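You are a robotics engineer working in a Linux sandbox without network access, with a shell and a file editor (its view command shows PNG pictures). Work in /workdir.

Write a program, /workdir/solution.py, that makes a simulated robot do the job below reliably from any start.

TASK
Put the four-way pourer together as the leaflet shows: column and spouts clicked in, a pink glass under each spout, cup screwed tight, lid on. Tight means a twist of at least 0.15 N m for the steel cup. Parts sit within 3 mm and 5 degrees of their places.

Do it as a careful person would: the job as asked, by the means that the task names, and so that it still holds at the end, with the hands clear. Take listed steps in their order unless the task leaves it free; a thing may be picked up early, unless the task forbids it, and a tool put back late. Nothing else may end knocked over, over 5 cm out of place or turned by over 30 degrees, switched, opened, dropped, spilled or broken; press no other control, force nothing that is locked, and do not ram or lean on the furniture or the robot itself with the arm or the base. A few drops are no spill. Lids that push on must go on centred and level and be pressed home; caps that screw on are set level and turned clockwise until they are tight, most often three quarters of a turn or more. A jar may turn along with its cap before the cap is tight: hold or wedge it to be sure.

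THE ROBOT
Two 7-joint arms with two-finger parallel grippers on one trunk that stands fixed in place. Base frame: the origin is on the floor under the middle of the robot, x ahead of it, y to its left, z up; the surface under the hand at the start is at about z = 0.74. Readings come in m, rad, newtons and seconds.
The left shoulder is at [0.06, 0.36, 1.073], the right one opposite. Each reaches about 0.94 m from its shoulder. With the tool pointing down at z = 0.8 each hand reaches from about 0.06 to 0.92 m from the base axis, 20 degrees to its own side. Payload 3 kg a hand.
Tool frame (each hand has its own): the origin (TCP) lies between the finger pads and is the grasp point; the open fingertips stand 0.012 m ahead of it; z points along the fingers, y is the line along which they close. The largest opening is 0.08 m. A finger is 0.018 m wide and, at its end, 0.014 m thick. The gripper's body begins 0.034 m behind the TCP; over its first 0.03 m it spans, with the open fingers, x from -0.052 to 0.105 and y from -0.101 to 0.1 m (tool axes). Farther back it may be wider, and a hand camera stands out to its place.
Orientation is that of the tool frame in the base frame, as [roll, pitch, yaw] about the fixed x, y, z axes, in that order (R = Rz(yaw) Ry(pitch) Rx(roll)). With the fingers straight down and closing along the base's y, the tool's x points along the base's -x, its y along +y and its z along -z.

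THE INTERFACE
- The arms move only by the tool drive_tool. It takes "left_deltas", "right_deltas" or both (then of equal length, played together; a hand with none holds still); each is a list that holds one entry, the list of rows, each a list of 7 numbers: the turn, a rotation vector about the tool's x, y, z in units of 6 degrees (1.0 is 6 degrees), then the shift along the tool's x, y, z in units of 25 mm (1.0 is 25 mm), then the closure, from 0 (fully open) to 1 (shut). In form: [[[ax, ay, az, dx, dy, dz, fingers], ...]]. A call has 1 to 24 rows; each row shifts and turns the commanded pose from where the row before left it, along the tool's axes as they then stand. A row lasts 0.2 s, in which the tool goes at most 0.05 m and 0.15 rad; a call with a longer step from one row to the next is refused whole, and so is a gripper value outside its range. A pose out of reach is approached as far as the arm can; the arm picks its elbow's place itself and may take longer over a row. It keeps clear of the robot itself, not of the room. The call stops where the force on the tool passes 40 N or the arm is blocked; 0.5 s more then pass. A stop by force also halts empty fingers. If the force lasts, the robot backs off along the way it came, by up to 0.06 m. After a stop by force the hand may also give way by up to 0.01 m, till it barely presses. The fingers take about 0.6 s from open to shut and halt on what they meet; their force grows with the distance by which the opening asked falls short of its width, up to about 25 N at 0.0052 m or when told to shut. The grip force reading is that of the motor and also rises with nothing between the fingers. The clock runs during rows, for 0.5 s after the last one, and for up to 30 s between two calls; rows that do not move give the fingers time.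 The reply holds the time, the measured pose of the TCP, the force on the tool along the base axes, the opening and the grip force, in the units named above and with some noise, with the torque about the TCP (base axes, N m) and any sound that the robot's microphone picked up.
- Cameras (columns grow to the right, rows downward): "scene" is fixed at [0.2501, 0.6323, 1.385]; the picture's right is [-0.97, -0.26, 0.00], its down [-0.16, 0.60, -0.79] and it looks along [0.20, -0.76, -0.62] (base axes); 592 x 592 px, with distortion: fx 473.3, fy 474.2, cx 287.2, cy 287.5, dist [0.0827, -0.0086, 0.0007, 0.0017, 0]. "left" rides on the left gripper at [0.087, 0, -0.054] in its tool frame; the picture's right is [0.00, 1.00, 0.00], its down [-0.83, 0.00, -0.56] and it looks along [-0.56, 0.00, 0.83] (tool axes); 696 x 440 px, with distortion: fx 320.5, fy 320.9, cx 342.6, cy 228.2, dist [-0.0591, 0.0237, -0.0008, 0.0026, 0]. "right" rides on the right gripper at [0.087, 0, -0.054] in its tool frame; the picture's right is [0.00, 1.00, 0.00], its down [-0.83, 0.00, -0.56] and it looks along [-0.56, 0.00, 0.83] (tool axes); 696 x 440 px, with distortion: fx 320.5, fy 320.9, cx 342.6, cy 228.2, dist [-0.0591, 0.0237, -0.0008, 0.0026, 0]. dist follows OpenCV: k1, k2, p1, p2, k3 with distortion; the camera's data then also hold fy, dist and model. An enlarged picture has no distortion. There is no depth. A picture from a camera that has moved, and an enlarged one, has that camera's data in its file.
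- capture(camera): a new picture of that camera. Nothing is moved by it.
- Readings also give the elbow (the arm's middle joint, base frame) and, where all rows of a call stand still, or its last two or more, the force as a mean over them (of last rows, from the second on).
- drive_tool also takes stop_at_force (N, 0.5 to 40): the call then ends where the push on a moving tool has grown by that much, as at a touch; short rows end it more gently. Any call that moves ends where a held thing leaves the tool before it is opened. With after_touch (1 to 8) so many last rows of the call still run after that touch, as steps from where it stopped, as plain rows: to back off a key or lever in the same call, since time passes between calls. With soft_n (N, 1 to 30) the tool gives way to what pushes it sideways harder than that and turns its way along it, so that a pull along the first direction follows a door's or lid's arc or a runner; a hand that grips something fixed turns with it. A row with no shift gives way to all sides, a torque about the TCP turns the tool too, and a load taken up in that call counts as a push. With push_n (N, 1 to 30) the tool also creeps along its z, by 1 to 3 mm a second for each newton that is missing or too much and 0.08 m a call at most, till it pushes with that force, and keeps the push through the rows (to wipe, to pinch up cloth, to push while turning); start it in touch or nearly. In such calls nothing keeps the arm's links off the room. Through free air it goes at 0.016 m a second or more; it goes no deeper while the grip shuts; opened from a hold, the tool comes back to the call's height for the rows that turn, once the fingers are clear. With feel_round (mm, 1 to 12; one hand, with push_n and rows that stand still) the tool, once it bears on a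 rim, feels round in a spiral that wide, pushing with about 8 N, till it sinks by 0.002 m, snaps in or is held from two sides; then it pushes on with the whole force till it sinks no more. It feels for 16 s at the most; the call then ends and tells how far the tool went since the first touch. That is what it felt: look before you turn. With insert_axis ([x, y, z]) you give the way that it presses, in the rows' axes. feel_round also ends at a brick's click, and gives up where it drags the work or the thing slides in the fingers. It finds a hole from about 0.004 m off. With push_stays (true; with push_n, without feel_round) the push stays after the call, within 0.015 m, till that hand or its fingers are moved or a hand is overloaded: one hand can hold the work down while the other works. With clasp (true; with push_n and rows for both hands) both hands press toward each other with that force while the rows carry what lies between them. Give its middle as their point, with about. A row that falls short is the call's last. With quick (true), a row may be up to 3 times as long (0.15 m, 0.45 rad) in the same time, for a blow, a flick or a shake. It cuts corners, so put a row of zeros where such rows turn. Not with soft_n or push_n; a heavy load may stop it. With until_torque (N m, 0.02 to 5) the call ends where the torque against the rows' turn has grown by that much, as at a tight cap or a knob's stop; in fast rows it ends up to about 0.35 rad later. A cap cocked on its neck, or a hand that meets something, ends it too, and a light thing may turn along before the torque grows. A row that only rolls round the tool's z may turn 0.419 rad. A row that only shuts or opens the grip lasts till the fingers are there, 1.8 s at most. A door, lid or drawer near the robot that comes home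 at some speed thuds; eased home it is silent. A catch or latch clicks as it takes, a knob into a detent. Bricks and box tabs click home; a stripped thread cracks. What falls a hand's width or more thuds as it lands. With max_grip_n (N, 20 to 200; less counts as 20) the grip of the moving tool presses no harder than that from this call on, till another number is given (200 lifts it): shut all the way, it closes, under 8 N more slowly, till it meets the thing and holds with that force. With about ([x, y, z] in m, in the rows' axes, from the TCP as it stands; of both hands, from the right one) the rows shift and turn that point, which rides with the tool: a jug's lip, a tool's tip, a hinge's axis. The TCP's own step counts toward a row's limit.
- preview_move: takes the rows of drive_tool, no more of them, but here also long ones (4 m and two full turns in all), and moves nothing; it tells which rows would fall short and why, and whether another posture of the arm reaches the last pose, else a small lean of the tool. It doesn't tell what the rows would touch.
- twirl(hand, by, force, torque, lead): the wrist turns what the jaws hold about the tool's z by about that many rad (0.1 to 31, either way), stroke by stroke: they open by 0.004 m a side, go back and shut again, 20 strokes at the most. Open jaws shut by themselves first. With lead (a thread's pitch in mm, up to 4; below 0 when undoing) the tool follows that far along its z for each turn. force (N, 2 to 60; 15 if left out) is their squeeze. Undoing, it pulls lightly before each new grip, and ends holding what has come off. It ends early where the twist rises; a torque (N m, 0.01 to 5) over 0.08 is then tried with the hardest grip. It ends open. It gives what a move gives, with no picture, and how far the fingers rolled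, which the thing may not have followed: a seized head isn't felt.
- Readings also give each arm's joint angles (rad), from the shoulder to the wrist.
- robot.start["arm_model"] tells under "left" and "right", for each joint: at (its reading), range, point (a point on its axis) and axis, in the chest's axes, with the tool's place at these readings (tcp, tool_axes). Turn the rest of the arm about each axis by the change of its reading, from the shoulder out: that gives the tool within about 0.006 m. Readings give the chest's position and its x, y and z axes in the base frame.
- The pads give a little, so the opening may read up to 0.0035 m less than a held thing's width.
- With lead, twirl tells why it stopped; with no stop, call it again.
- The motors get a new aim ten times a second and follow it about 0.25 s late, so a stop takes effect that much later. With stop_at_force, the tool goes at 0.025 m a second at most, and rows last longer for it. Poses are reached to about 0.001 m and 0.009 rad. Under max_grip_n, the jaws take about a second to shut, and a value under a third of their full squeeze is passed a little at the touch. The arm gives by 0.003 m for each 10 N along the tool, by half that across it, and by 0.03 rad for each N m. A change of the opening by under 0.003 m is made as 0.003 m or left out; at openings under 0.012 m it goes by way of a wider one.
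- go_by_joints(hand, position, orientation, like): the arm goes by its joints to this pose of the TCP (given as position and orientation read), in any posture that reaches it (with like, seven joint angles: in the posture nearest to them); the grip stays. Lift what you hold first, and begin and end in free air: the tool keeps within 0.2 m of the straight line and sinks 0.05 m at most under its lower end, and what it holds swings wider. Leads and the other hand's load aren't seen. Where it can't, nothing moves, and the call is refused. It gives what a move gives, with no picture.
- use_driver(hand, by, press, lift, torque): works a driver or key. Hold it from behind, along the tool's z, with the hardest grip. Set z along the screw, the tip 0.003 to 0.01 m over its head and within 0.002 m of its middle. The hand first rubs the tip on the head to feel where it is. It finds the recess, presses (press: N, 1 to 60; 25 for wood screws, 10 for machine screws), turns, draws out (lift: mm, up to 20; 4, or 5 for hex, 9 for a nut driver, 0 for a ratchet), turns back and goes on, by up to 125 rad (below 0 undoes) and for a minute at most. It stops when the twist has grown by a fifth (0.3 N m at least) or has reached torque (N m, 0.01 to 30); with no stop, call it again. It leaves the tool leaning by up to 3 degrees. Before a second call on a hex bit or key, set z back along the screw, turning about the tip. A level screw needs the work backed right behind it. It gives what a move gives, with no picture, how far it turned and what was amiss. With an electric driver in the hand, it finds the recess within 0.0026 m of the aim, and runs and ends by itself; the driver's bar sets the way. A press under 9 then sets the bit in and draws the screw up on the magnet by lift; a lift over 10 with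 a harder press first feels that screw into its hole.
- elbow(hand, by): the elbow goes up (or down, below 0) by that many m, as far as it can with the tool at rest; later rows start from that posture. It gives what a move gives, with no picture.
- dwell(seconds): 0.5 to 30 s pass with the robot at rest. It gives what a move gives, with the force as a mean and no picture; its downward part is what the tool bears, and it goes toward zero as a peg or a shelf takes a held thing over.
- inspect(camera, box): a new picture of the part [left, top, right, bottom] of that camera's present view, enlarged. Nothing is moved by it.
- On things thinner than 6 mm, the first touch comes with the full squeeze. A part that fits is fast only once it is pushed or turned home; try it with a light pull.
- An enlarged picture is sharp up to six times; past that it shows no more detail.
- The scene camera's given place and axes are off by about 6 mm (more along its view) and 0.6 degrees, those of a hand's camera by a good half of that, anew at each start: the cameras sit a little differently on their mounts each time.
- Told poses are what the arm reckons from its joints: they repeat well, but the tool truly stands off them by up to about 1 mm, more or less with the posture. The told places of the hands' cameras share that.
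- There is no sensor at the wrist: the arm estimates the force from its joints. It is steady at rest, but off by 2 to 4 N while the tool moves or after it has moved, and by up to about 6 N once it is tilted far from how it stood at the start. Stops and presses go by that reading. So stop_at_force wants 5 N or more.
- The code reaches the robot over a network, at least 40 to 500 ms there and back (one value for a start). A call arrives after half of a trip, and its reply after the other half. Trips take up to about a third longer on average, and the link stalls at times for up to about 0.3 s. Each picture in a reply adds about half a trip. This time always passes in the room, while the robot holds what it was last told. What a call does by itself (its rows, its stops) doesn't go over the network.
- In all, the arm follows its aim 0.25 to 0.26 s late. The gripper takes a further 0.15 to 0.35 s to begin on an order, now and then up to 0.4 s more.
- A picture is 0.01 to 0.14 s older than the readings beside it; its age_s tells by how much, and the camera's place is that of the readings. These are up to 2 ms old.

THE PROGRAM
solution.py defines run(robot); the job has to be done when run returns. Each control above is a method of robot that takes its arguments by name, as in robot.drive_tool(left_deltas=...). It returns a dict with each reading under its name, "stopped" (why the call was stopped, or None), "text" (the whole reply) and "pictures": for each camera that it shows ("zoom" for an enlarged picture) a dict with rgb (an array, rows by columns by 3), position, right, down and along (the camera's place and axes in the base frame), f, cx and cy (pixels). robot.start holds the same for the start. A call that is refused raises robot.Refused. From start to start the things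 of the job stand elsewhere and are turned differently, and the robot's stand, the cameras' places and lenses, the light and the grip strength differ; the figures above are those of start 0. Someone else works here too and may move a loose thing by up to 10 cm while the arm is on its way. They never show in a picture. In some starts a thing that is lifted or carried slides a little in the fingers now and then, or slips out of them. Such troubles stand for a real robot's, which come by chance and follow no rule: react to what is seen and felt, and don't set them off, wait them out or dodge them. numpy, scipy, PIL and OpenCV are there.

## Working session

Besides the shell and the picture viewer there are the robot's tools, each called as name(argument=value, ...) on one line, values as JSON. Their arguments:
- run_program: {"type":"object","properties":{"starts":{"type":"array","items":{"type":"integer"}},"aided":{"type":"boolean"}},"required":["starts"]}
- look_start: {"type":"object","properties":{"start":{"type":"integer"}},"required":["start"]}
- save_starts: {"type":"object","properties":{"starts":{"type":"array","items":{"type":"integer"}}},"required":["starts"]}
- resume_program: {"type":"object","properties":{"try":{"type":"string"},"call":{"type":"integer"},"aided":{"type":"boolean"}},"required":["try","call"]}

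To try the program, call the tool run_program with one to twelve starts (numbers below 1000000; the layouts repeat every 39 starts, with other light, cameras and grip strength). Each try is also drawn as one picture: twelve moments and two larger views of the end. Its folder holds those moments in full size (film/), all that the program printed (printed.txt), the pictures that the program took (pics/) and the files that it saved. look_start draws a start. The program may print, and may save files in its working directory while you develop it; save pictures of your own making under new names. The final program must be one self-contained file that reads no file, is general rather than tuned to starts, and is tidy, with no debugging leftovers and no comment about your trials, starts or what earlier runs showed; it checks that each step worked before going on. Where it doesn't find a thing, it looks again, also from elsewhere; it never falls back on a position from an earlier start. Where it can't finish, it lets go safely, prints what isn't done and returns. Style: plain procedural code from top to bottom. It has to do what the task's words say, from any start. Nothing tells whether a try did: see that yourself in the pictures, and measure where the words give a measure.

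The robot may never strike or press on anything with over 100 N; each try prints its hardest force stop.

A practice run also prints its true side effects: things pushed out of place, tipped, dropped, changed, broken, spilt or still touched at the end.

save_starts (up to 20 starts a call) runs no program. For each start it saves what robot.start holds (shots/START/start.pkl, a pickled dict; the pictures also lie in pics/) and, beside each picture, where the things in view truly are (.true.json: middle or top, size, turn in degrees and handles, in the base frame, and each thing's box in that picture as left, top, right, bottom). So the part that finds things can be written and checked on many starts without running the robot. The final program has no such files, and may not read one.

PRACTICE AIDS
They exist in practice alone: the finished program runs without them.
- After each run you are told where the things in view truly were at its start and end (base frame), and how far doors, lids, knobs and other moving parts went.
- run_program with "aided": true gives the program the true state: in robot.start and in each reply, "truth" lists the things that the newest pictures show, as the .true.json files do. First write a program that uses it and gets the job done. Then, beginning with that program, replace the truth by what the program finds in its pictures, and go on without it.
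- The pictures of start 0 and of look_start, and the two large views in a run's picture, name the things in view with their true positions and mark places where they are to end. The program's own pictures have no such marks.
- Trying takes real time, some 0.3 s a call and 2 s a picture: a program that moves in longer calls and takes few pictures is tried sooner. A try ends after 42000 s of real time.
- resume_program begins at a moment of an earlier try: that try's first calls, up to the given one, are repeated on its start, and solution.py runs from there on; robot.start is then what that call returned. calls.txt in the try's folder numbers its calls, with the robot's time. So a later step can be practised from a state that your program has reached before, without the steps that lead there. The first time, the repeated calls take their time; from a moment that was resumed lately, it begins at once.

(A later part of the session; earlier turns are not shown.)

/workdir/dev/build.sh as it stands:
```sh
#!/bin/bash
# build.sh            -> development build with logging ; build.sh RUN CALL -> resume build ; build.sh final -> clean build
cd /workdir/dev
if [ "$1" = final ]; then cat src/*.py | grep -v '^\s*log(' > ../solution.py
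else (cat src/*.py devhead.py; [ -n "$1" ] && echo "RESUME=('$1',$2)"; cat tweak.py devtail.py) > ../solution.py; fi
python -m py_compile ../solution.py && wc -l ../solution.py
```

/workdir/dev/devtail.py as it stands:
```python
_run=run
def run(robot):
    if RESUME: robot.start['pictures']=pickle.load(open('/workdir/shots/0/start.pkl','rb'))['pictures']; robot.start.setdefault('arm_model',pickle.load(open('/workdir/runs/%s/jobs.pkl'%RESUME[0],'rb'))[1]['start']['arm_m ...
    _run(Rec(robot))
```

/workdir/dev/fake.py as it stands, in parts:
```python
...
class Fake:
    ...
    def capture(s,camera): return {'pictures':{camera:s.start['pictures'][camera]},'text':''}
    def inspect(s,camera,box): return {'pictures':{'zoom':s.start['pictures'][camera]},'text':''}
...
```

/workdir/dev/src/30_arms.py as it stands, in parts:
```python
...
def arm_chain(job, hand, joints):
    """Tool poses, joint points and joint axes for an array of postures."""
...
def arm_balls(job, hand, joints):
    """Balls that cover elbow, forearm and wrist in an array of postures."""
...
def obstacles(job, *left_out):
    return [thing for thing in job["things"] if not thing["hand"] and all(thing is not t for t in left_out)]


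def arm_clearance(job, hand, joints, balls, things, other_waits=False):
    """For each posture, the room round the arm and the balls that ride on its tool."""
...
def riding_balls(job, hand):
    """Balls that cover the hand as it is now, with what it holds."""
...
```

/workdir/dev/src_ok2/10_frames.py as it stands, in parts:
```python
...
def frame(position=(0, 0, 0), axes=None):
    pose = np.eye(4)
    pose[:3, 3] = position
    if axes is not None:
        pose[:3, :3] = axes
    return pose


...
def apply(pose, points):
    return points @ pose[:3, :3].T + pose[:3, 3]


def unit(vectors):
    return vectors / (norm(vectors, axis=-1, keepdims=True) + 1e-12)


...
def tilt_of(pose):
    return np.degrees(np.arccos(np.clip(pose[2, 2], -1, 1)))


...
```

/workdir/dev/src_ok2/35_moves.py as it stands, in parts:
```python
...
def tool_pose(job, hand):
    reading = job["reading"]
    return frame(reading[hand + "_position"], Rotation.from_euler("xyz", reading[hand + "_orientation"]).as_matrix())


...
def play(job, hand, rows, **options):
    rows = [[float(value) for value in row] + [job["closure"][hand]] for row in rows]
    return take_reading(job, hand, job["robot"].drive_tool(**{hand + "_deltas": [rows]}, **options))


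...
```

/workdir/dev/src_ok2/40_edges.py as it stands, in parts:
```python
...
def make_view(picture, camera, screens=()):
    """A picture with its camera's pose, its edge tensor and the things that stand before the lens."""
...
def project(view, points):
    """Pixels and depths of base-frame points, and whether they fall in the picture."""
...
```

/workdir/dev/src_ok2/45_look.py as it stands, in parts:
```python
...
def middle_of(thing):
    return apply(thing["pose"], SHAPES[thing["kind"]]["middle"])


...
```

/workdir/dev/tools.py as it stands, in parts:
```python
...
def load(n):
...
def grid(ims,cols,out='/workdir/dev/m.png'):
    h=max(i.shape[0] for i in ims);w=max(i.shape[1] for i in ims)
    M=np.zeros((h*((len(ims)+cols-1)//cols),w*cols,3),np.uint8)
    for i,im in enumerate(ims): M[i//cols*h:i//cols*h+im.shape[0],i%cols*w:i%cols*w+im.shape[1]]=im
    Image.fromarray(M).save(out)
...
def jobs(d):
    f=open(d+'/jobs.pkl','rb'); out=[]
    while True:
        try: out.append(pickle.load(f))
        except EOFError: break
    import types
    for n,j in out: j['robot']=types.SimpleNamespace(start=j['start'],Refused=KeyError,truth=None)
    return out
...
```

View /workdir/runs/026_start28/film.png

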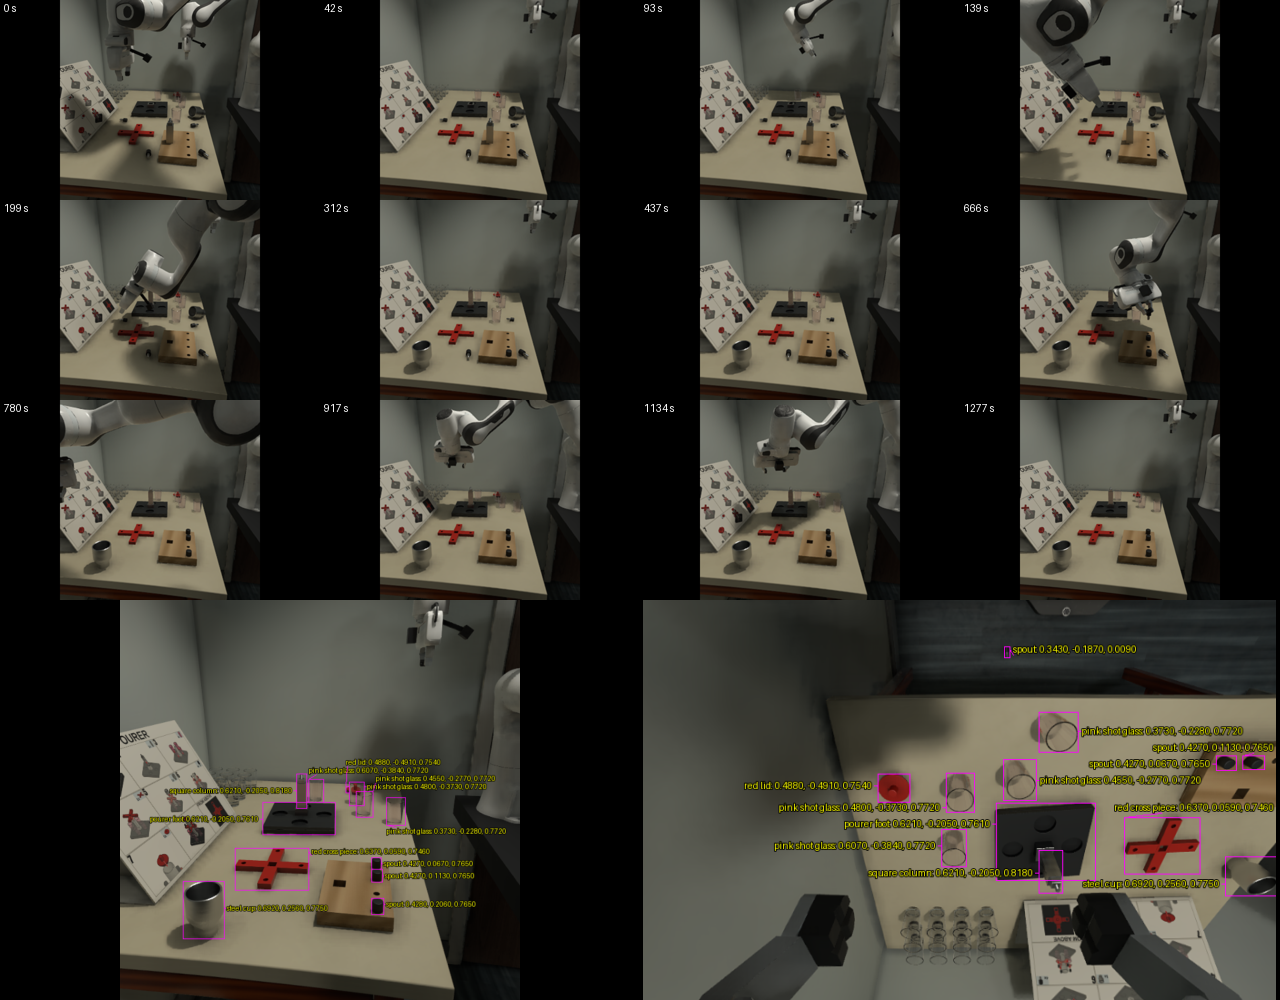

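```bash
cd /workdir/dev; export OMP_NUM_THREADS=1; cat > calls.py <<'EOF'
# calls.py RUNDIR a b [a b ...]: readings of the moving hand
exec(open('tools.py').read()); import sys
f=open('/workdir/runs/%s/rec.pkl'%sys.argv[1],'rb'); R=list(map(int,sys.argv[2:])); i=-1
while True:
    try: n,kw,r=pickle.load(f)
    except EOFError: break
    i+=1
    if any(a<=i<=b for a,b in zip(R[::2],R[1::2])) and 'left_position' in r and n not in('inspect','capture'):
        h=kw.get('hand') or ('left' if 'left_deltas' in kw else 'right'); T=tool_pose({'reading':r},h)
        print(i,'%.1f'%r['time'],n[:5],h[0],np.round(T[:3,3]*1000,1),'z',T[:3,2],'x',T[:3,0],'q',np.array(r[h+'_joint angles']),'F',np.array(r[h+'_wrist_force']),'w%.1f'%(r[h+'_width']*1000),(r['stopped'] or '')[:22],r.get('heard',''),('like %s'%np.array(kw['like'])) if 'like' in kw and np.abs(np.array(kw['like'])-r[h+'_joint angles']).max()>.1 else '')
EOF
python calls.py 026_start28 171 179 259 264 366 370 | sed -E 's/ +/ /g'; cat /tmp/plan.txt | grep -E "Trouble|Not" | uniq -c | cut -c1-200; wc -l /tmp/plan.txt
```

```text
171 338.4 go_by l [396.5 -99.1 856.9] z [ 0.86 -0.13 -0.49] x [ 0.48 -0.07 0.87] q [ 0.59 0.45 0.53 2.3 -1.98 1.02 -0.57] F [0.1 1.8 2. ] w79.6 
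172 340.4 drive l [ 395.5 -101.1 817. ] z [ 0.87 -0.13 -0.48] x [ 0.48 -0.07 0.88] q [ 0.62 0.57 0.5 2.26 -2.04 1.09 -0.51] F [-0.2 -0.2 1. ] w79.6 
174 343.1 drive l [ 395.5 -101.1 817. ] z [ 0.87 -0.13 -0.48] x [ 0.48 -0.07 0.88] q [ 0.62 0.57 0.5 2.26 -2.04 1.09 -0.51] F [-0.3 -0.2 1. ] w29.5 
175 344.3 go_by l [394.1 -99.9 786.9] z [ 0.87 -0.14 -0.48] x [ 0.47 -0.08 0.88] q [ 0.65 0.64 0.47 2.23 -2.1 1.11 -0.47] F [-1.2 1.1 2. ] w29.5 
176 346.5 drive l [394.7 -99.4 763.3] z [ 0.86 -0.14 -0.49] x [ 0.48 -0.08 0.87] q [ 0.66 0.7 0.45 2.2 -2.13 1.12 -0.45] F [-1.7 1.2 0.6] w29.5 stopped in row 1 (left 
177 348.0 drive l [394.7 -99.4 763.3] z [ 0.86 -0.14 -0.49] x [ 0.48 -0.08 0.87] q [ 0.66 0.71 0.45 2.2 -2.13 1.12 -0.45] F [-1.7 1.1 0.7] w41.8 
178 351.3 drive l [395. -99.9 823.4] z [ 0.86 -0.14 -0.49] x [ 0.48 -0.08 0.87] q [ 0.62 0.54 0.49 2.27 -2.04 1.05 -0.52] F [-0.1 1.9 0.8] w41.8 
179 352.8 drive r [ 310. -380. 1149.8] z [-0. 0. -1.] x [-1. -0. 0.] q [-0.04 -1.02 -0.02 2.68 -0.02 1.49 -0.06] F [ 1.2 0.9 -0.3] w60.1 
260 517.8 drive r [ 395.6 -100.3 816.8] z [ 0.86 -0.14 -0.48] x [ 0.48 -0.07 0.88] q [ 0.51 0.32 0.41 2.66 -1.98 1.09 -0.26] F [0.5 1.9 0.1] w30.6 
261 519.0 go_by r [395.4 -99.6 787.5] z [ 0.86 -0.14 -0.48] x [ 0.48 -0.07 0.88] q [ 0.52 0.43 0.39 2.62 -2.02 1.15 -0.2 ] F [-0.3 2.5 -0.9] w30.6 
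262 521.2 drive r [393.1 -99.6 761.7] z [ 0.86 -0.13 -0.49] x [ 0.49 -0.08 0.87] q [ 0.54 0.52 0.38 2.59 -2.06 1.18 -0.17] F [ 0.5 2.6 -0.1] w30.6 stopped in row 1 (righ 
263 522.9 drive l [ 260.4 619.9 1000.1] z [ 0. -0. -1.] x [-0.71 -0.71 -0. ] q [-0.54 -0.65 -0.4 2.84 -0.3 0.94 0.1 ] F [ 1.8 0.5 -0.8] w54.0 
264 524.5 drive r [392.9 -99.6 761.8] z [ 0.86 -0.13 -0.49] x [ 0.49 -0.08 0.87] q [ 0.54 0.52 0.38 2.59 -2.06 1.18 -0.17] F [ 0.4 2.5 -0.1] w42.5 
367 721.0 go_by r [ 309.9 -380.3 1150. ] z [ 0. 0. -1.] x [-1. 0. 0.] q [-0.06 -1.02 -0.01 2.68 -0.01 1.49 -0.07] F [ 1.2 0. -0.1] w44.3 
368 723.0 drive l [ 260.1 620. 1000.2] z [ 0. -0. -1.] x [-0.71 -0.7 -0. ] q [-0.53 -0.65 -0.41 2.84 -0.3 0.94 0.1 ] F [ 0.9 -1.3 -0.9] w79.6 
369 727.5 go_by l [ 381.8 -167. 817.3] z [ 0.85 0.2 -0.48] x [0.47 0.11 0.88] q [ 0.84 0.76 0.48 1.89 -1.58 1.35 -0.6 ] F [-1.4 1.3 0.2] w79.6 thud, thud 
139 /tmp/plan.txt
```

```bash
cd /workdir/dev; export OMP_NUM_THREADS=1; sed -n 80,130p tools.py; cat > t43.py <<'EOF'
exec(open('tools.py').read()); exec(open('devhead.py').read())
from fake import Fake
d='/workdir/runs/026_start28'; job=dict(jobs(d))[367]; job['robot']=Fake(28,globals()); job['robot'].start.update(job['start'])
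C=load((26,28))[1]
print([(i,C[i][0]) for i in range(364,372)])
job['reading']=C[368][2]; q0=np.array(C[368][2]['left_joint angles']); q1=np.array(C[369][2]['left_joint angles'])
Q=np.linspace(q0,q1,25); T=arm_chain(job,'left',Q)[0]; room=arm_clearance(job,'left',Q,riding_balls(job,'left'),obstacles(job))
for t,r in zip(T[12:],room[12:]): print(np.round(t[:3,3]*1000),round(r*1000,1))
Q=np.linspace(q0,q1,200); print(arm_clearance(job,'left',Q,riding_balls(job,'left'),obstacles(job)).min())
print([(t['kind'],middle_of(t)) for t in job['things'] if t['kind']=='glass'])
EOF
python t43.py
```

```text
        try: out.append(pickle.load(f))
        except EOFError: break
    import types
    for n,j in out: j['robot']=types.SimpleNamespace(start=j['start'],Refused=KeyError,truth=None)
    return out
def top(job,extra=(),scale=600):
    im=np.full((int(.95*scale),int(1.15*scale),3),255,np.uint8); px=lambda p:np.int32(np.c_[(.5-p[:,1])*scale,(1.1-p[:,0])*scale])
    col={'table':(225,220,200),'leaflet':(200,200,255),'rack':(200,150,80),'foot':(70,70,70),'glass':(255,130,180),'spare':(170,200,200),'cross':(220,0,0),'lid':(220,0,0),'cup':(120,140,170),'spout':(0,0,0),'column':(0,120,0)}
    for t in job['things']:
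        for s in SHAPES[t['kind']]['solids'][:1 if t['kind']=='table' else 9]: cv2.fillConvexPoly(im,cv2.convexHull(px(apply(t['pose'],hull_of(s)))),col[t['kind']])
    for p in extra: cv2.circle(im,tuple(map(int,px(np.array([p]))[0])),3,(0,160,255),-1)
    return im
def views_at(P,job,ns):
    return [dict(make_view(p,p['tool']@job['mount'][p['hand']],[(finger_shape(p['width']),p['tool'])]),tool=p['tool'],hand=p['hand'],truth=p['truth']) for p in P if p['n'] in ns]
[(364, 'drive_tool'), (365, 'drive_tool'), (366, 'inspect'), (367, 'go_by_joints'), (368, 'drive_tool'), (369, 'go_by_joints'), (370, 'inspect'), (371, 'drive_tool')]
[533. 395. 968.] 40.0
[548. 353. 959.] 40.0
[559. 308. 949.] 40.0
[565. 261. 938.] 40.0
[566. 211. 927.] 40.0
[562. 161. 914.] 40.0
[552. 110. 901.] 40.0
[537.  59. 888.] 40.0
[516.   9. 874.] 40.0
[490. -39. 860.] 40.0
[459. -85. 846.] 34.3
[ 422. -128.  832.] 40.0
[ 382. -168.  818.] 34.0
0.03401099669989047
[('glass', array([ 0.48, -0.09,  0.77])), ('glass', array([ 0.48, -0.38,  0.77])), ('glass', array([ 0.61, -0.39,  0.77])), ('glass', array([ 0.46, -0.28,  0.77]))]
```

```bash
cd /workdir/dev; export OMP_NUM_THREADS=1; python - <<'EOF'
exec(open('tools.py').read())
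P,C=load((26,28))
for i in list(range(357,372)):
    n,kw,r=C[i]; print(i,n,[(t['name'][:5],t['centre']) for t in r.get('truth') or [] if t['name'][:4] in('pink','spou') and -.25<t['centre'][1]<0])
print(C[369][1],C[369][2]['text'][:300])
ims=[cv2.resize(p['rgb'],(560,354)) for p in P if p['n'] in (173,360,366,370)]; print([p['n'] for p in P if 355<p['n']<372 or 170<p['n']<176])
s=np.array(Image.open('/workdir/runs/026_start28/pics/000_scene.png').convert('RGB'))
grid([(255*(i/255.)**.6).astype(np.uint8) for i in ims+[s]],3)
EOF
```

```text
357 drive_tool [('pink ', [0.479, -0.084, 0.772])]
358 go_by_joints [('pink ', [0.479, -0.084, 0.772]), ('spout', [0.397, -0.163, 0.854])]
359 drive_tool [('pink ', [0.479, -0.084, 0.772]), ('spout', [0.397, -0.163, 0.773])]
360 capture [('pink ', [0.479, -0.084, 0.772]), ('spout', [0.397, -0.163, 0.773])]
361 inspect [('pink ', [0.479, -0.084, 0.772]), ('spout', [0.397, -0.163, 0.773])]
362 go_by_joints [('pink ', [0.479, -0.084, 0.772]), ('spout', [0.397, -0.164, 0.759])]
363 drive_tool [('pink ', [0.479, -0.084, 0.772]), ('spout', [0.398, -0.163, 0.749])]
364 drive_tool [('pink ', [0.479, -0.084, 0.772]), ('spout', [0.398, -0.163, 0.749])]
365 drive_tool [('pink ', [0.479, -0.084, 0.772]), ('spout', [0.398, -0.163, 0.749])]
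366 inspect [('pink ', [0.479, -0.084, 0.772]), ('spout', [0.398, -0.163, 0.749])]
367 go_by_joints [('pink ', [0.479, -0.084, 0.772]), ('spout', [0.398, -0.163, 0.749])]
368 drive_tool [('pink ', [0.479, -0.084, 0.772]), ('spout', [0.398, -0.163, 0.749])]
369 go_by_joints [('pink ', [0.373, -0.228, 0.772]), ('spout', [0.345, -0.199, 0.011])]
370 inspect [('pink ', [0.373, -0.228, 0.772]), ('spout', [0.343, -0.189, 0.009])]
371 drive_tool [('pink ', [0.373, -0.228, 0.772]), ('spout', [0.343, -0.187, 0.009])]
{'hand': 'left', 'position': [0.38086395808349294, -0.16767812224315368, 0.8167634722800706], 'orientation': [-3.1415926535897922, -1.064650843716541, 0.2340557711304132], 'like': [0.8226308917329224, 0.7723078826105488, 0.4988838745441685, 1.8862856635132448, -1.5898140645080039, 1.3611890921533099, -0.6043774275171688]} time: 727.5
left_position: [0.3818, -0.167, 0.8173]
left_orientation: [3.138, -1.068, 0.237]
left_wrist_force: [-1.4, 1.3, 0.2]
left_moment: [-0.16, -0.22, -0.03]
left_width: 0.0796
left_gripper_force: 0.0
left_joint angles: [0.84, 0.764, 0.478, 1.887, -1.581, 1.351, -0.602]
left_elbow: [0.213, 0.13
[173, 360, 361, 366, 370]
```

View /workdir/dev/m.png

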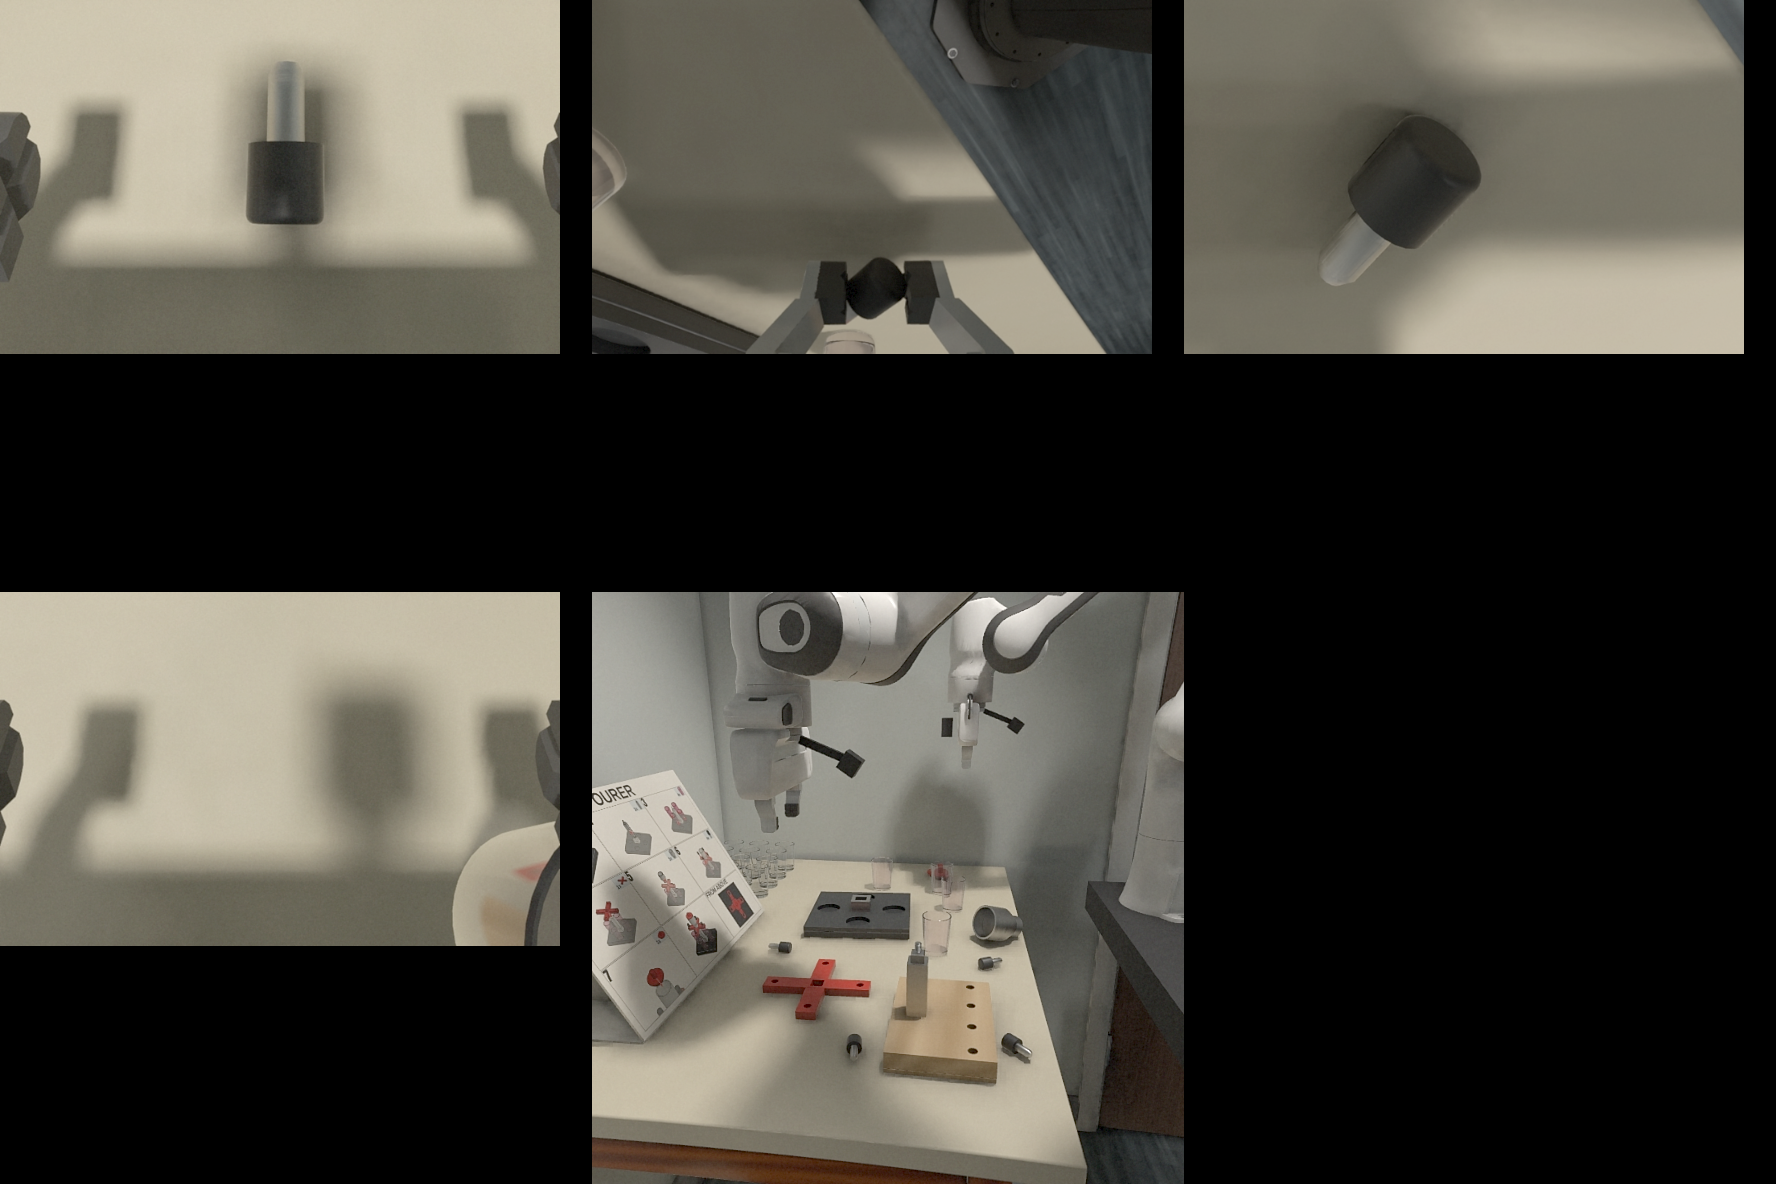

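```bash
cd /workdir/dev; export OMP_NUM_THREADS=1; ls ../runs/026_start28/film | head -5; cat > t44.py <<'EOF'
exec(open('tools.py').read())
rows=[]
for d in glob.glob('/workdir/runs/02[356]_*'):
    job=jobs(d)[0][1]; f=open(d+'/rec.pkl','rb'); last=None;i=-1; tl=0
    while True:
        try: n,kw,r=pickle.load(f)
        except EOFError: break
        i+=1
        if n=='go_by_joints':
            h=kw['hand']; q0=np.array(last[h+'_joint angles']); q1=np.array(r[h+'_joint angles']); T=arm_chain(job,h,np.linspace(q0,q1,41))[0]; p=T[:,:3,3]
            u=unit(p[-1]-p[0]); s=np.clip((p-p[0])@u,0,norm(p[-1]-p[0])); dev=norm(p-p[0]-s[:,None]*u,axis=1).max(); sink=min(p[0,2],p[-1,2])-p[:,2].min()
            rows.append((int(d.split('start')[1]),i,r['time']-tl,np.abs(q1-q0).max(),norm(np.diff(p,axis=0),axis=1).sum(),dev,sink,np.abs(q1-kw['like']).max(),prev!='inspect' and prev!='capture',norm(np.diff(p,axis=0),axis=1).max()*40))
        if 'left_position' in r: last=r
        tl=r.get('time',tl); prev=n
R=np.array(rows); np.save('/tmp/gbj.npy',R); print(len(R),(R[:,5]>.2).sum(),(R[:,6]>.05).sum(),np.percentile(R[:,7],[50,90,99,100]))
G=R[R[:,8]>0]
for s in (28,22):
  for r in G[(G[:,0]==s)&(G[:,3]>.5)][np.argsort(G[(G[:,0]==s)&(G[:,3]>.5)][:,5])][::-1][:22]: print(r[:8],r[9].round(2))
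EOF
python t44.py
```

```text
00_0s.png
01_42s.png
02_93s.png
03_139s.png
04_199s.png
5945 98 0 [0.01 0.04 0.07 1.64]
[ 28.   100.     3.5    1.54   1.05   0.26   0.     0.04] 1.31
[ 28.   369.     4.5    1.42   1.01   0.25   0.     0.02] 1.4
[ 28.   399.     5.     2.17   0.92   0.22   0.     0.02] 1.0
[ 28.   230.     3.5    1.67   0.91   0.22   0.     0.03] 1.37
[ 28.   171.     4.3    1.68   0.91   0.22   0.     0.01] 1.37
[ 28.   289.     3.8    1.09   0.91   0.22   0.     0.01] 1.18
[ 28.   391.     4.7    2.04   0.87   0.21   0.     0.01] 0.96
[ 28.   489.     3.8    1.27   0.77   0.16   0.     0.  ] 0.97
[ 28.   495.     4.5    2.43   0.75   0.15   0.     0.06] 0.77
[ 28.   349.     3.7    1.84   0.72   0.15   0.     0.02] 0.91
[ 28.   347.     5.5    3.15   0.7    0.15   0.     0.01] 0.86
[ 28.   268.     4.9    2.79   0.72   0.15   0.     0.06] 0.9
[28.   22.    5.7   3.39  0.7   0.14  0.    0.02] 0.91
[28.   77.    3.9   1.62  0.69  0.14  0.    0.  ] 0.86
[ 28.   584.     3.7    1.17   0.68   0.14   0.     0.01] 0.83
[ 28.   266.     3.9    1.95   0.58   0.14   0.     0.  ] 0.92
[ 28.   211.     3.8    1.94   0.58   0.13   0.     0.  ] 0.92
[ 28.   553.     5.     2.83   0.67   0.13   0.     0.06] 0.83
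[28.   53.    3.7   1.09  0.63  0.12  0.    0.01] 0.79
[ 28.   108.     3.6    1.33   0.49   0.12   0.     0.02] 0.58
[ 28.   480.     3.6    1.63   0.61   0.12   0.     0.03] 0.72
[ 28.   628.     2.9    1.03   0.59   0.11   0.     0.  ] 0.74
[ 22.   153.     3.5    1.63   1.04   0.24   0.     0.02] 1.2
[ 22.   112.     3.5    1.58   1.01   0.23   0.     0.02] 1.16
[ 22.   209.     3.3    1.52   1.     0.23   0.     0.01] 1.14
[ 22.   133.     3.9    1.82   0.85   0.19   0.     0.02] 1.07
[ 22.   388.     3.7    1.81   0.84   0.19   0.     0.02] 1.01
[ 22.   386.     3.3    1.86   0.83   0.18   0.     0.01] 1.04
[ 22.   463.     3.6    1.7    0.79   0.17   0.     0.02] 0.98
[ 22.   461.     2.9    1.61   0.76   0.16   0.     0.01] 0.97
[22.   74.    3.6   1.73  0.75  0.16  0.    0.01] 0.92
[ 22.   229.     2.8    1.24   0.69   0.14   0.     0.02] 0.84
[ 22.   439.     2.1    0.94   0.62   0.12   0.     0.01] 0.71
[ 22.   319.     3.2    1.16   0.63   0.12   0.     0.01] 0.81
[ 22.   207.     3.5    1.68   0.61   0.11   0.     0.  ] 0.73
[22.   51.    3.2   1.02  0.58  0.11  0.    0.03] 0.73
[ 22.   346.     3.3    1.13   0.59   0.11   0.     0.02] 0.74
[22.   22.    4.6   2.77  0.55  0.1   0.    0.07] 0.67
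[ 22.   190.     3.5    1.62   0.55   0.09   0.     0.01] 0.66
[ 22.   160.     3.1    1.31   0.47   0.09   0.     0.04] 0.54
[ 22.   317.     2.5    1.24   0.43   0.07   0.     0.01] 0.49
[22.   68.    2.    0.67  0.43  0.07  0.    0.01] 0.52
[ 22.   510.     2.5    1.15   0.43   0.06   0.     0.  ] 0.53
[ 22.   231.     3.2    1.4    0.4    0.06   0.     0.03] 0.51
```

```bash
cd /workdir/dev; export OMP_NUM_THREADS=1; grep -E " (666|780|917)\." ../runs/026_start28/calls.txt | cut -c1-100; python - <<'EOF'
exec(open('tools.py').read())
d='/workdir/runs/026_start28'; job=dict(jobs(d))[367]; C=load((26,28))[1]
for i,h in ((176,'left'),(207,'right'),(235,'left'),(262,'right')):
    q=np.array(C[i][2][h+'_joint angles']); b=arm_balls(job,h,q[None])[0]; print(i,C[i][2][h+'_position']); print(np.c_[b[2:6,:2],b[2:6,2]-b[2:6,3]].round(3).tolist())
R=np.load('/tmp/gbj.npy'); print(R[R[:,7]>.15][:,:8])
EOF
python calls.py 026_start25 193 196 | sed -E 's/ +/ /g'; ./L 026_start25 'PICK|TROUBLE|examine|propped|> |width' 170 | sed -n 14,36p
```

```text
393 780.0 s go_by_joints
462 917.3 s inspect
176 [0.3947, -0.0994, 0.7633]
[[0.262, -0.038, 0.874], [0.257, 0.031, 0.846], [0.265, 0.074, 0.951], [0.277, 0.057, 1.046]]
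207 [0.3947, -0.0998, 0.7634]
[[0.257, -0.094, 0.881], [0.239, -0.166, 0.869], [0.247, -0.189, 0.982], [0.27, -0.149, 1.069]]
235 [0.3946, -0.0999, 0.7636]
[[0.261, -0.039, 0.874], [0.257, 0.03, 0.846], [0.263, 0.072, 0.952], [0.274, 0.054, 1.046]]
262 [0.3931, -0.0996, 0.7617]
[[0.255, -0.093, 0.879], [0.238, -0.165, 0.868], [0.246, -0.187, 0.981], [0.268, -0.146, 1.068]]
[[ 14.   166.     5.     2.79   0.65   0.1    0.     0.18]
 [  9.   508.     3.2    1.74   0.14   0.06   0.03   0.18]
 [  9.   515.     3.2    1.73   0.13   0.06   0.03   0.17]
 [ 11.   233.     1.8    0.69   0.34   0.03   0.     0.16]
 [ 16.   485.     3.4    1.96   0.27   0.02   0.     0.4 ]
 [  6.   338.     5.3    2.97   0.21   0.02   0.     0.16]
 [ 15.   360.     5.4    3.37   0.19   0.02   0.     0.18]
 [ 25.   126.     2.3    0.7    0.07   0.     0.     1.64]
 [ 10.   299.     2.5    0.65   0.16   0.01   0.     1.15]]
194 348.6 drive r [491.6 66.7 843.5] z [ 0.61 -0.62 -0.5 ] x [ 0.35 -0.35 0.87] q [ 0.72 0.75 0.37 1.75 -1.24 1.48 -0.61] F [ 3.2 -1.1 -1.6] w29.7 
195 349.8 go_by r [491.1 66.9 814. ] z [ 0.61 -0.61 -0.5 ] x [ 0.35 -0.35 0.87] q [ 0.74 0.82 0.36 1.72 -1.26 1.46 -0.58] F [ 3. -0.6 -1.7] w29.7 
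196 351.9 drive r [490.9 68.5 788.2] z [ 0.61 -0.61 -0.5 ] x [ 0.36 -0.36 0.86] q [ 0.75 0.87 0.34 1.69 -1.28 1.44 -0.56] F [ 2.8 -1.9 0.3] w29.7 stopped in row 1 (righ 
[92 164] PICK spout left 23.021 lean 105 tilt 14 0.018 [0.53 0.02 0.75] to table
[98 175] examine spout [0.53 0.02 0.75] [0. -0. -0.32 -2.51 -0.83 0.] [0.61 0.48 0.46 0.46 0.35] ERR [-0.8 -1.1 1.] tilt 91/91 
[111 196] > drive_tool stopped in row 8: TOUCH
[114 199] examine spout [0.72 0.27 0.75] [-0. 0. -0.12 -0.25 0.71 0.] [0.65 0.65 0.49 0.49 0.45] ERR [-0.1 -1.1 1.] tilt 91/91 
[114 199] PICK spout left 28.545 lean 91 tilt 0 0.036 [0.59 0.21 0.75] to table
[118 207] examine spout [0.59 0.21 0.75] [0. 0. 0.91 0.47 0.29 0.] [0.61 0.61 0.32 0.31 0.3] ERR [-0. -1.4 1.] tilt 91/91 
[126 221] > go_by_joints stopped: the held thing left the tool
[126 221] TROUBLE the spout slipped out of the fingers
[152 268] propped spout [0.8 -0.43 0.75] [0.77 0.31 0.26 0.24 0.23] ERR [286.8 -474.7 -8.7] tilt 101/180
[158 279] propped spout [0.82 -0.37 0.75] [0.46 0.39 0.35 0.31 0.3] ERR [314. -434.8 -27.2] tilt 79/180
[161 285] examine spout [0.8 -0.43 0.75] [0. -0. 0.03 -6.72 7.4 0.] [0.09] ERR [296.7 -483.1 -25.2] tilt 180/180 
[167 292] propped spout [0.61 -0.05 0.77] [0.37 0.26 0.25 0.25 0.25] ERR [117.8 -119.7 -27.] tilt 90/180
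[173 303] propped spout [0.53 -0.12 0.77] [0.4 0.37 0.31 0.27 0.27] ERR [36.5 -200.5 -5.1] tilt 104/180
[179 313] propped spout [0.61 -0.13 0.77] [0.24 0.2 0.18 0.18 0.18] ERR [131.7 -174.6 -31.5] tilt 73/180
[182 320] examine spout [0.57 -0.15 0.77] [0. 0. 0.08 2.16 2.99 0.] [0.21] ERR [70.8 -206.6 -2.7] tilt 180/180 
[188 332] propped spout [0.5 0.06 0.78] [0.42 0.26 0.24 0.24 0.24] ERR [2.2 4.2 -23.5] tilt 101/180
[190 338] examine spout [0.5 0.06 0.78] [-0. 0. -0.06 0.03 -0.32 0.] [0.89] ERR [-0.1 -0.8 1.3] tilt 180/180 
[190 338] PICK spout right 23.643 lean 120 tilt 60 0.018 [0.5 0.06 0.78] to table
[193 347] examine spout [0.5 0.06 0.78] [0. 0. -0.09 -0.62 0.72 0.] [0.93] ERR [-0.7 -0.1 1.3] tilt 180/180 
[196 352] > drive_tool stopped in row 1: TOUCH
[196 352] TROUBLE the spout has something in the hand's way
[217 393] examine spout [0.44 0.25 0.75] [0. 0. 0.08 0.54 0.09 0.] [0.68 0.68 0.67 0.41 0.41] ERR [0.9 -0.1 1.] tilt 91/91 
[219 398] examine spout [0.72 0.27 0.75] [0. 0. 0.07 0.7 1.31 0.] [0.69 0.69 0.63 0.44 0.43] ERR [0.6 0.2 1.] tilt 91/91 
```

```bash
cd /workdir/dev; cat > tweak.py <<'EOF'
_lose=lose
def lose(job,thing,how):
    r=job['robot']; hand='left'
    p=r.capture(camera='scene')['pictures']['scene']; v=make_view(p,frame(p['position'],np.c_[p['right'],p['down'],p['along']]))
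    u=project(v,tool_pose(job,hand)[None,:3,3])[0][0]
    r.inspect(camera='scene',box=[int(u[0]-60),int(u[1]-110),int(u[0]+120),int(u[1]+70)]); r.capture(camera=hand)
    for k in range(3):
        play(job,hand,[np.r_[0,0,0,-tool_pose(job,hand)[2,:3]*.06],np.zeros(6),np.zeros(6)])
        print(job['reading'][hand+'_position'],job['reading'][hand+'_wrist_force'],job['reading'][hand+'_moment'])
    raise SystemExit
EOF
./build.sh 026_start28 170
```

```text
1661 ../solution.py
```

resume_program(try="026_start28", call=170, aided=true)

```text
start 28: the program crashed; ended at 335 s after 0 calls; force stops 0; side effects: none; picture: runs/027_start28/film.png
truly, at the start (base frame, m): pourer foot middle [0.621, -0.205, 0.761], turned -176.0 degrees; red cross piece middle [0.637, 0.059, 0.746], turned 2.0 degrees; pink shot glass middle [0.479, -0.084, 0.772], turned -98.0 degrees; pink shot glass middle [0.48, -0.373, 0.772], turned -50.0 degrees; pink shot glass middle [0.455, -0.277, 0.772], turned 128.0 degrees; pink shot glass middle [0.607, -0.384, 0.772], turned 95.0 degrees; red lid middle [0.488, -0.491, 0.754], turned 150.0 degrees; square column middle [0.493, 0.136, 0.801], turned -90.0 degrees; spout middle [0.376, 0.165, 0.749], turned -128.0 degrees; spout middle [0.559, 0.196, 0.749], turned 1.0 degrees; spout middle [0.395, -0.045, 0.749], turned 110.0 degrees; spout middle [0.727, -0.053, 0.749], turned -101.0 degrees; steel cup middle [0.376, -0.151, 0.768], turned -144.0 degrees; pourer leaflet middle [0.904, -0.004, 0.873], turned -90.0 degrees; shot glass middle [0.853, -0.304, 0.772], turned 90.0 degrees
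truly, at the end (base frame, m): pourer foot middle [0.621, -0.205, 0.761], turned -176.0 degrees; red cross piece middle [0.637, 0.059, 0.746], turned 2.0 degrees; pink shot glass middle [0.479, -0.084, 0.772], turned -98.0 degrees; pink shot glass middle [0.48, -0.373, 0.772], turned -50.0 degrees; pink shot glass middle [0.455, -0.277, 0.772], turned 128.0 degrees; pink shot glass middle [0.607, -0.384, 0.772], turned 95.0 degrees; red lid middle [0.488, -0.491, 0.754], turned 150.0 degrees; square column middle [0.621, -0.205, 0.818], turned -175.0 degrees; spout middle [0.376, 0.165, 0.749], turned -128.0 degrees; spout middle [0.559, 0.196, 0.749], turned 1.0 degrees; spout middle [0.413, -0.103, 0.749], turned 81.0 degrees; spout middle [0.428, 0.206, 0.765], turned 17.0 degrees; steel cup middle [0.692, 0.256, 0.775], turned 90.0 degrees
Traceback (most recent call last):
  File "solution.py", line 1661, in run
    _run(Rec(robot))
    ~~~~^^^^^^^^^^^^
  File "solution.py", line 1565, in run
    log(checkpoint(job))
        ~~~~~~~~~~^^^^^
  File "solution.py", line 1634, in checkpoint
    n,j=pickle.load(f)
        ~~~~~~~~~~~^^^
EOFError: Ran out of input
```

```bash
cd /workdir/dev; ./L 026_start28 'cpu' | tr '\n' ' '; ./build.sh 026_start28 147
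```

```text
== 026_start28 [0 0] --- cpu 1 [97 191] --- cpu 18 [118 239] --- cpu 20 [141 278] --- cpu 21 [147 289] --- cpu 23 [177 346] --- cpu 27 [208 403] --- cpu 31 [236 468] --- cpu 36 [263 521] --- cpu 41 [308 606] --- cpu 47 [327 641] --- cpu 48 [346 677] --- cpu 49 [367 716] --- cpu 52 [371 728] --- cpu 53 [438 869] --- cpu 80 [471 932] --- cpu 96 [533 1062] --- cpu 120 [582 1158] --- cpu 137 1661 ../solution.py
```

resume_program(try="026_start28", call=147, aided=true)

```text
start 28: the program ran to its end; ended at 1032 s after 341 calls; force stops 0; side effects: none; picture: runs/028_start28/film.png
truly, at the start (base frame, m): pourer foot middle [0.621, -0.205, 0.761], turned -176.0 degrees; red cross piece middle [0.637, 0.059, 0.746], turned 2.0 degrees; pink shot glass middle [0.479, -0.084, 0.772], turned -98.0 degrees; pink shot glass middle [0.48, -0.373, 0.772], turned -50.0 degrees; pink shot glass middle [0.455, -0.277, 0.772], turned 128.0 degrees; pink shot glass middle [0.607, -0.384, 0.772], turned 95.0 degrees; red lid middle [0.488, -0.491, 0.754], turned 150.0 degrees; square column middle [0.493, 0.136, 0.801], turned -90.0 degrees; spout middle [0.376, 0.165, 0.749], turned -128.0 degrees; spout middle [0.559, 0.196, 0.749], turned 1.0 degrees; spout middle [0.395, -0.045, 0.749], turned 110.0 degrees; spout middle [0.727, -0.053, 0.749], turned -101.0 degrees; steel cup middle [0.376, -0.151, 0.768], turned -144.0 degrees; pourer leaflet middle [0.904, -0.004, 0.873], turned -90.0 degrees; shot glass middle [0.853, -0.304, 0.772], turned 90.0 degrees
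truly, at the end (base frame, m): pourer foot middle [0.62, -0.205, 0.761], turned -176.0 degrees; red cross piece middle [0.62, -0.205, 0.856], turned 4.0 degrees; pink shot glass middle [0.617, -0.147, 0.786], turned -4.0 degrees; pink shot glass middle [0.68, -0.201, 0.786], turned -23.0 degrees; pink shot glass middle [0.562, -0.21, 0.786], turned -26.0 degrees; pink shot glass middle [0.625, -0.264, 0.786], turned 53.0 degrees; red lid middle [0.621, -0.205, 0.938], turned -89.0 degrees; square column middle [0.62, -0.205, 0.818], turned -176.0 degrees; spout middle [0.56, -0.21, 0.861], turned 23.0 degrees; spout middle [0.68, -0.201, 0.861], turned 40.0 degrees; spout middle [0.615, -0.145, 0.861], turned 171.0 degrees; spout middle [0.625, -0.265, 0.861], turned 21.0 degrees; steel cup middle [0.62, -0.205, 0.897], turned 94.0 degrees
Trouble: the left arm fell short of its aim
The pourer is complete.
```

```bash
cd /workdir/dev; ./L 028 'PICK|TROUBLE|examine|> |width' 170 | head -12; python calls.py 028_start28 23 31 | sed -E 's/ +/ /g'
```

```text
== 028_start28
[1 299] TROUBLE the left arm fell short of its aim
[23 336] examine spout [0.4 -0.1 0.75] [-0. 0. 0.66 1.11 0.06 0.] [0.65 0.65 0.45 0.45 0.44] ERR [0.6 0. 0.6] tilt 91/91 
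[23 336] PICK spout left 9.112 lean 30 tilt 61 0.018 [0.4 -0.1 0.75] to rack
[27 347] examine spout [0.4 -0.1 0.75] [0. -0. -0.68 -1.81 -0.14 0.] [0.69 0.69 0.69 0.47 0.47] ERR [-1.2 0.1 0.6] tilt 91/91 
[40 372] > drive_tool stopped in row 14: TOUCH
[43 375] examine spout [0.43 0.11 0.77] [0. 0. -0.06 1.15 0.39 0.] [0.68] ERR [1. 0.3 0.9] tilt 0/0 
[43 375] PICK spout left 14.279 lean 45 tilt 46 0.018 [0.56 0.19 0.75] to rack
[47 384] examine spout [0.56 0.19 0.75] [0. -0. 0.38 -0.51 -0.37 0.] [0.58 0.57 0.57 0.35 0.35] ERR [0.4 -0.7 0.6] tilt 91/91 
[59 408] > drive_tool stopped in row 14: TOUCH
[62 410] examine spout [0.43 0.07 0.77] [0. 0. -0.08 -0.64 0.61 0.] [0.61] ERR [0.4 0.2 0.5] tilt 0/0 
[62 410] PICK spout right 28.16 lean 91 tilt 0 0.032 [0.38 0.16 0.75] to table
24 340.8 go_by r [ 309.7 -380. 1150.4] z [ 0. 0. -1.] x [-1. 0. -0.] q [-0.04 -1.03 -0.02 2.68 -0.02 1.48 -0.06] F [ 0.3 0.8 -0.3] w47.9 
25 345.0 go_by l [396.7 -99.4 856.8] z [ 0.86 -0.13 -0.49] x [ 0.48 -0.07 0.87] q [ 0.6 0.45 0.51 2.29 -1.98 1.02 -0.57] F [-1.8 1.3 1.4] w79.6 
26 347.1 drive l [ 396.2 -101.3 816.4] z [ 0.87 -0.13 -0.48] x [ 0.47 -0.07 0.88] q [ 0.64 0.57 0.48 2.25 -2.04 1.08 -0.51] F [-1.9 2. 1.2] w79.6 
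28 349.9 drive l [ 396.1 -101.2 816.4] z [ 0.87 -0.13 -0.48] x [ 0.47 -0.07 0.88] q [ 0.64 0.57 0.48 2.25 -2.04 1.08 -0.51] F [-1.9 2.1 1.3] w29.5 
29 351.1 go_by l [ 394.6 -100.4 787.3] z [ 0.87 -0.14 -0.48] x [ 0.47 -0.08 0.88] q [ 0.65 0.64 0.46 2.23 -2.09 1.11 -0.47] F [0.8 2.1 1. ] w29.5 
30 353.2 drive l [391.4 -99.9 757.4] z [ 0.85 -0.14 -0.5 ] x [ 0.49 -0.08 0.87] q [ 0.67 0.72 0.45 2.2 -2.12 1.11 -0.45] F [-5.4 1.2 7.6] w29.5 
31 354.8 drive l [391.5 -99.7 757.3] z [ 0.85 -0.14 -0.5 ] x [ 0.5 -0.08 0.86] q [ 0.67 0.72 0.45 2.2 -2.12 1.11 -0.45] F [-4.9 0.9 7.9] w15.8 
```

```bash
cd /workdir/dev; export OMP_NUM_THREADS=1; cat > t45.py <<'EOF'
exec(open('tools.py').read())
rows=[]
for d in sorted(glob.glob('/workdir/runs/02[13568]_*')):
    job=jobs(d)[-1][1]; f=open(d+'/rec.pkl','rb'); C=[]
    while True:
        try: C.append(pickle.load(f))
        except EOFError: break
    for i in range(2,len(C)-1):
        n,kw,r=C[i]
        if n=='drive_tool' and C[i-1][0]=='go_by_joints' and C[i+1][0]=='drive_tool':
            h='left' if 'left_deltas' in kw else 'right'
            if h+'_deltas' in C[i+1][1] and C[i+1][1][h+'_deltas'][0][0][6]==1 and kw[h+'_deltas'][0][0][6]<1:
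                T=tool_pose({'reading':r},h); T0=tool_pose({'reading':C[i-1][2]},h); aim=np.array(C[i-1][1]['position'])-[0,0,.03]
                if 180-tilt_of(T)>50: rows.append((int(d.split('start')[1]),i,180-tilt_of(T),T[2,0],T[2,3]*1000,*(T[:3,3]-aim)*1000,*(np.array(r[h+'_wrist_force'])-C[i-1][2][h+'_wrist_force']),*(np.array(r[h+'_moment'])-C[i-1][2][h+'_moment'])@T[:3,:3],(apply(T,np.array([-.052,0,-.058]))[0]-job['things'][0]['pose'][0,3]+.35)*1000))
R=np.array(rows); np.set_printoptions(precision=1); print(len(R)); print(R[np.argsort(-R[:,10]-2*R[:,7])][:14]); print(np.median(R,axis=0)); print(np.sort(R[:,-1])[:12].round())
EOF
python t45.py
```

```text
58
[[ 21.  148.   55.    0.7 840.8  50.   41.6  30.4   0.   -0.6  -1.6   0.2   0.   -0.1  36.8]
 [ 28.   30.   60.    0.9 757.4  -3.    0.1   0.6  -6.2  -0.9   6.6   0.4  -0.2  -0.1 -16. ]
 [  9.  466.   60.9  -0.9 756.9   0.4   0.3   0.6   0.3  -0.4   2.3   0.1   0.2  -0.1 277.6]
 [  8.  162.   52.8   0.8 774.1  -0.8   0.5   0.6  -0.4   0.2   1.2  -0.   -0.1  -0.  370.7]
 [ 26.  219.   60.6   0.9 757.3  -0.7   0.7   0.5   0.6   1.5   1.4  -0.3   0.    0.1 -31.8]
 [ 11.  104.   61.    0.9 757.1  -0.5  -0.4   0.3  -0.2  -0.5   1.7   0.1  -0.2   0.1 -55.9]
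 [ 23.  226.   61.1  -0.9 756.9  -0.5  -0.    0.1   0.1   1.9   2.1  -0.    0.3   0.  399. ]
 [  8.  141.   60.7   0.9 756.3  -0.5  -0.2   0.2   0.4  -1.    1.7  -0.   -0.1  -0.2 -19.8]
 [  8.  205.   60.7   0.9 756.6   0.1  -0.3   0.5   0.3   0.5   0.7  -0.1  -0.2  -0.1 -33. ]
 [ 28.   91.   60.8   0.9 756.8   0.2  -0.2   0.   -0.3  -0.7   1.6   0.1  -0.   -0.3 -29.2]
 [ 15.  168.   53.2   0.8 774.   -0.5   0.2  -0.1   0.4  -0.2   1.7  -0.1   0.1   0.  287.2]
 [ 13.  268.   60.7   0.9 757.5   0.4  -0.2   1.1   0.2   0.3  -0.6   0.    0.1   0.  169.7]
 [ 17.  193.   60.8  -0.9 756.9  -0.2   0.2   0.6  -0.1   1.    0.1  -0.1  -0.1  -0.3 282.2]
 [ 17.  231.   60.7  -0.9 756.9   0.2  -0.    0.2   0.4   0.4   0.9   0.1   0.    0.1 282.9]]
[ 14.5 214.5  60.9   0.9 756.7  -0.1  -0.   -0.1  -0.    0.2   0.4   0.    0.    0.   44.4]
[-56. -44. -36. -36. -36. -35. -35. -34. -34. -33. -32. -31.]
```

```bash
cd /workdir/dev; export OMP_NUM_THREADS=1; cat > t46.py <<'EOF'
exec(open('tools.py').read())
for d in sorted(glob.glob('/workdir/runs/0[12]*')):
    if not os.path.exists(d+'/rec.pkl'): continue
    f=open(d+'/rec.pkl','rb'); last=None;i=-1
    while True:
        try: n,kw,r=pickle.load(f)
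        except EOFError: break
        i+=1
        if n=='go_by_joints' and r['stopped']:
            h=kw['hand']; q0=np.array(last[h+'_joint angles']); q=np.array(r[h+'_joint angles']); D=np.array(kw['like'])-q0; print(d[-12:],i,D,(q-q0)/D,r['stopped'][:30])
        if 'left_position' in r: last=r
EOF
python t46.py; grep -c . /tmp/plan.txt; grep -E "Trouble|Not" /tmp/plan.txt | uniq -c | cut -c1-150
```

```text
s/017_start0 167 [ 0.11 -0.48  0.41  0.32  0.63 -0.01 -2.19] [ 0.19  1.4   0.64  2.51  0.37 83.46  0.52] stopped (right hand): the held
s/021_start0 366 [ 0.28 -0.33  0.26 -0.01 -0.06  0.35 -0.07] [0.72 0.73 0.73 0.47 0.7  0.69 0.69] stopped (right hand): the held
/023_start10 299 [ 0.09 -0.62  0.44  0.6  -0.01  0.   -1.8 ] [0.59 0.4  0.39 0.4  7.52 0.   0.36] stopped (right hand): the held
/024_start10 185 [-0.06 -0.15 -0.05  0.21  0.02 -0.06 -0.11] [1.43 1.1  0.57 1.07 0.57 1.15 0.91] stopped (right hand): the held
/026_start25 126 [ 0.28  0.08  0.14 -0.02 -0.16 -0.03  2.34] [0.38 0.28 0.15 0.3  0.17 0.38 0.3 ] stopped (left hand): the held 
156
```

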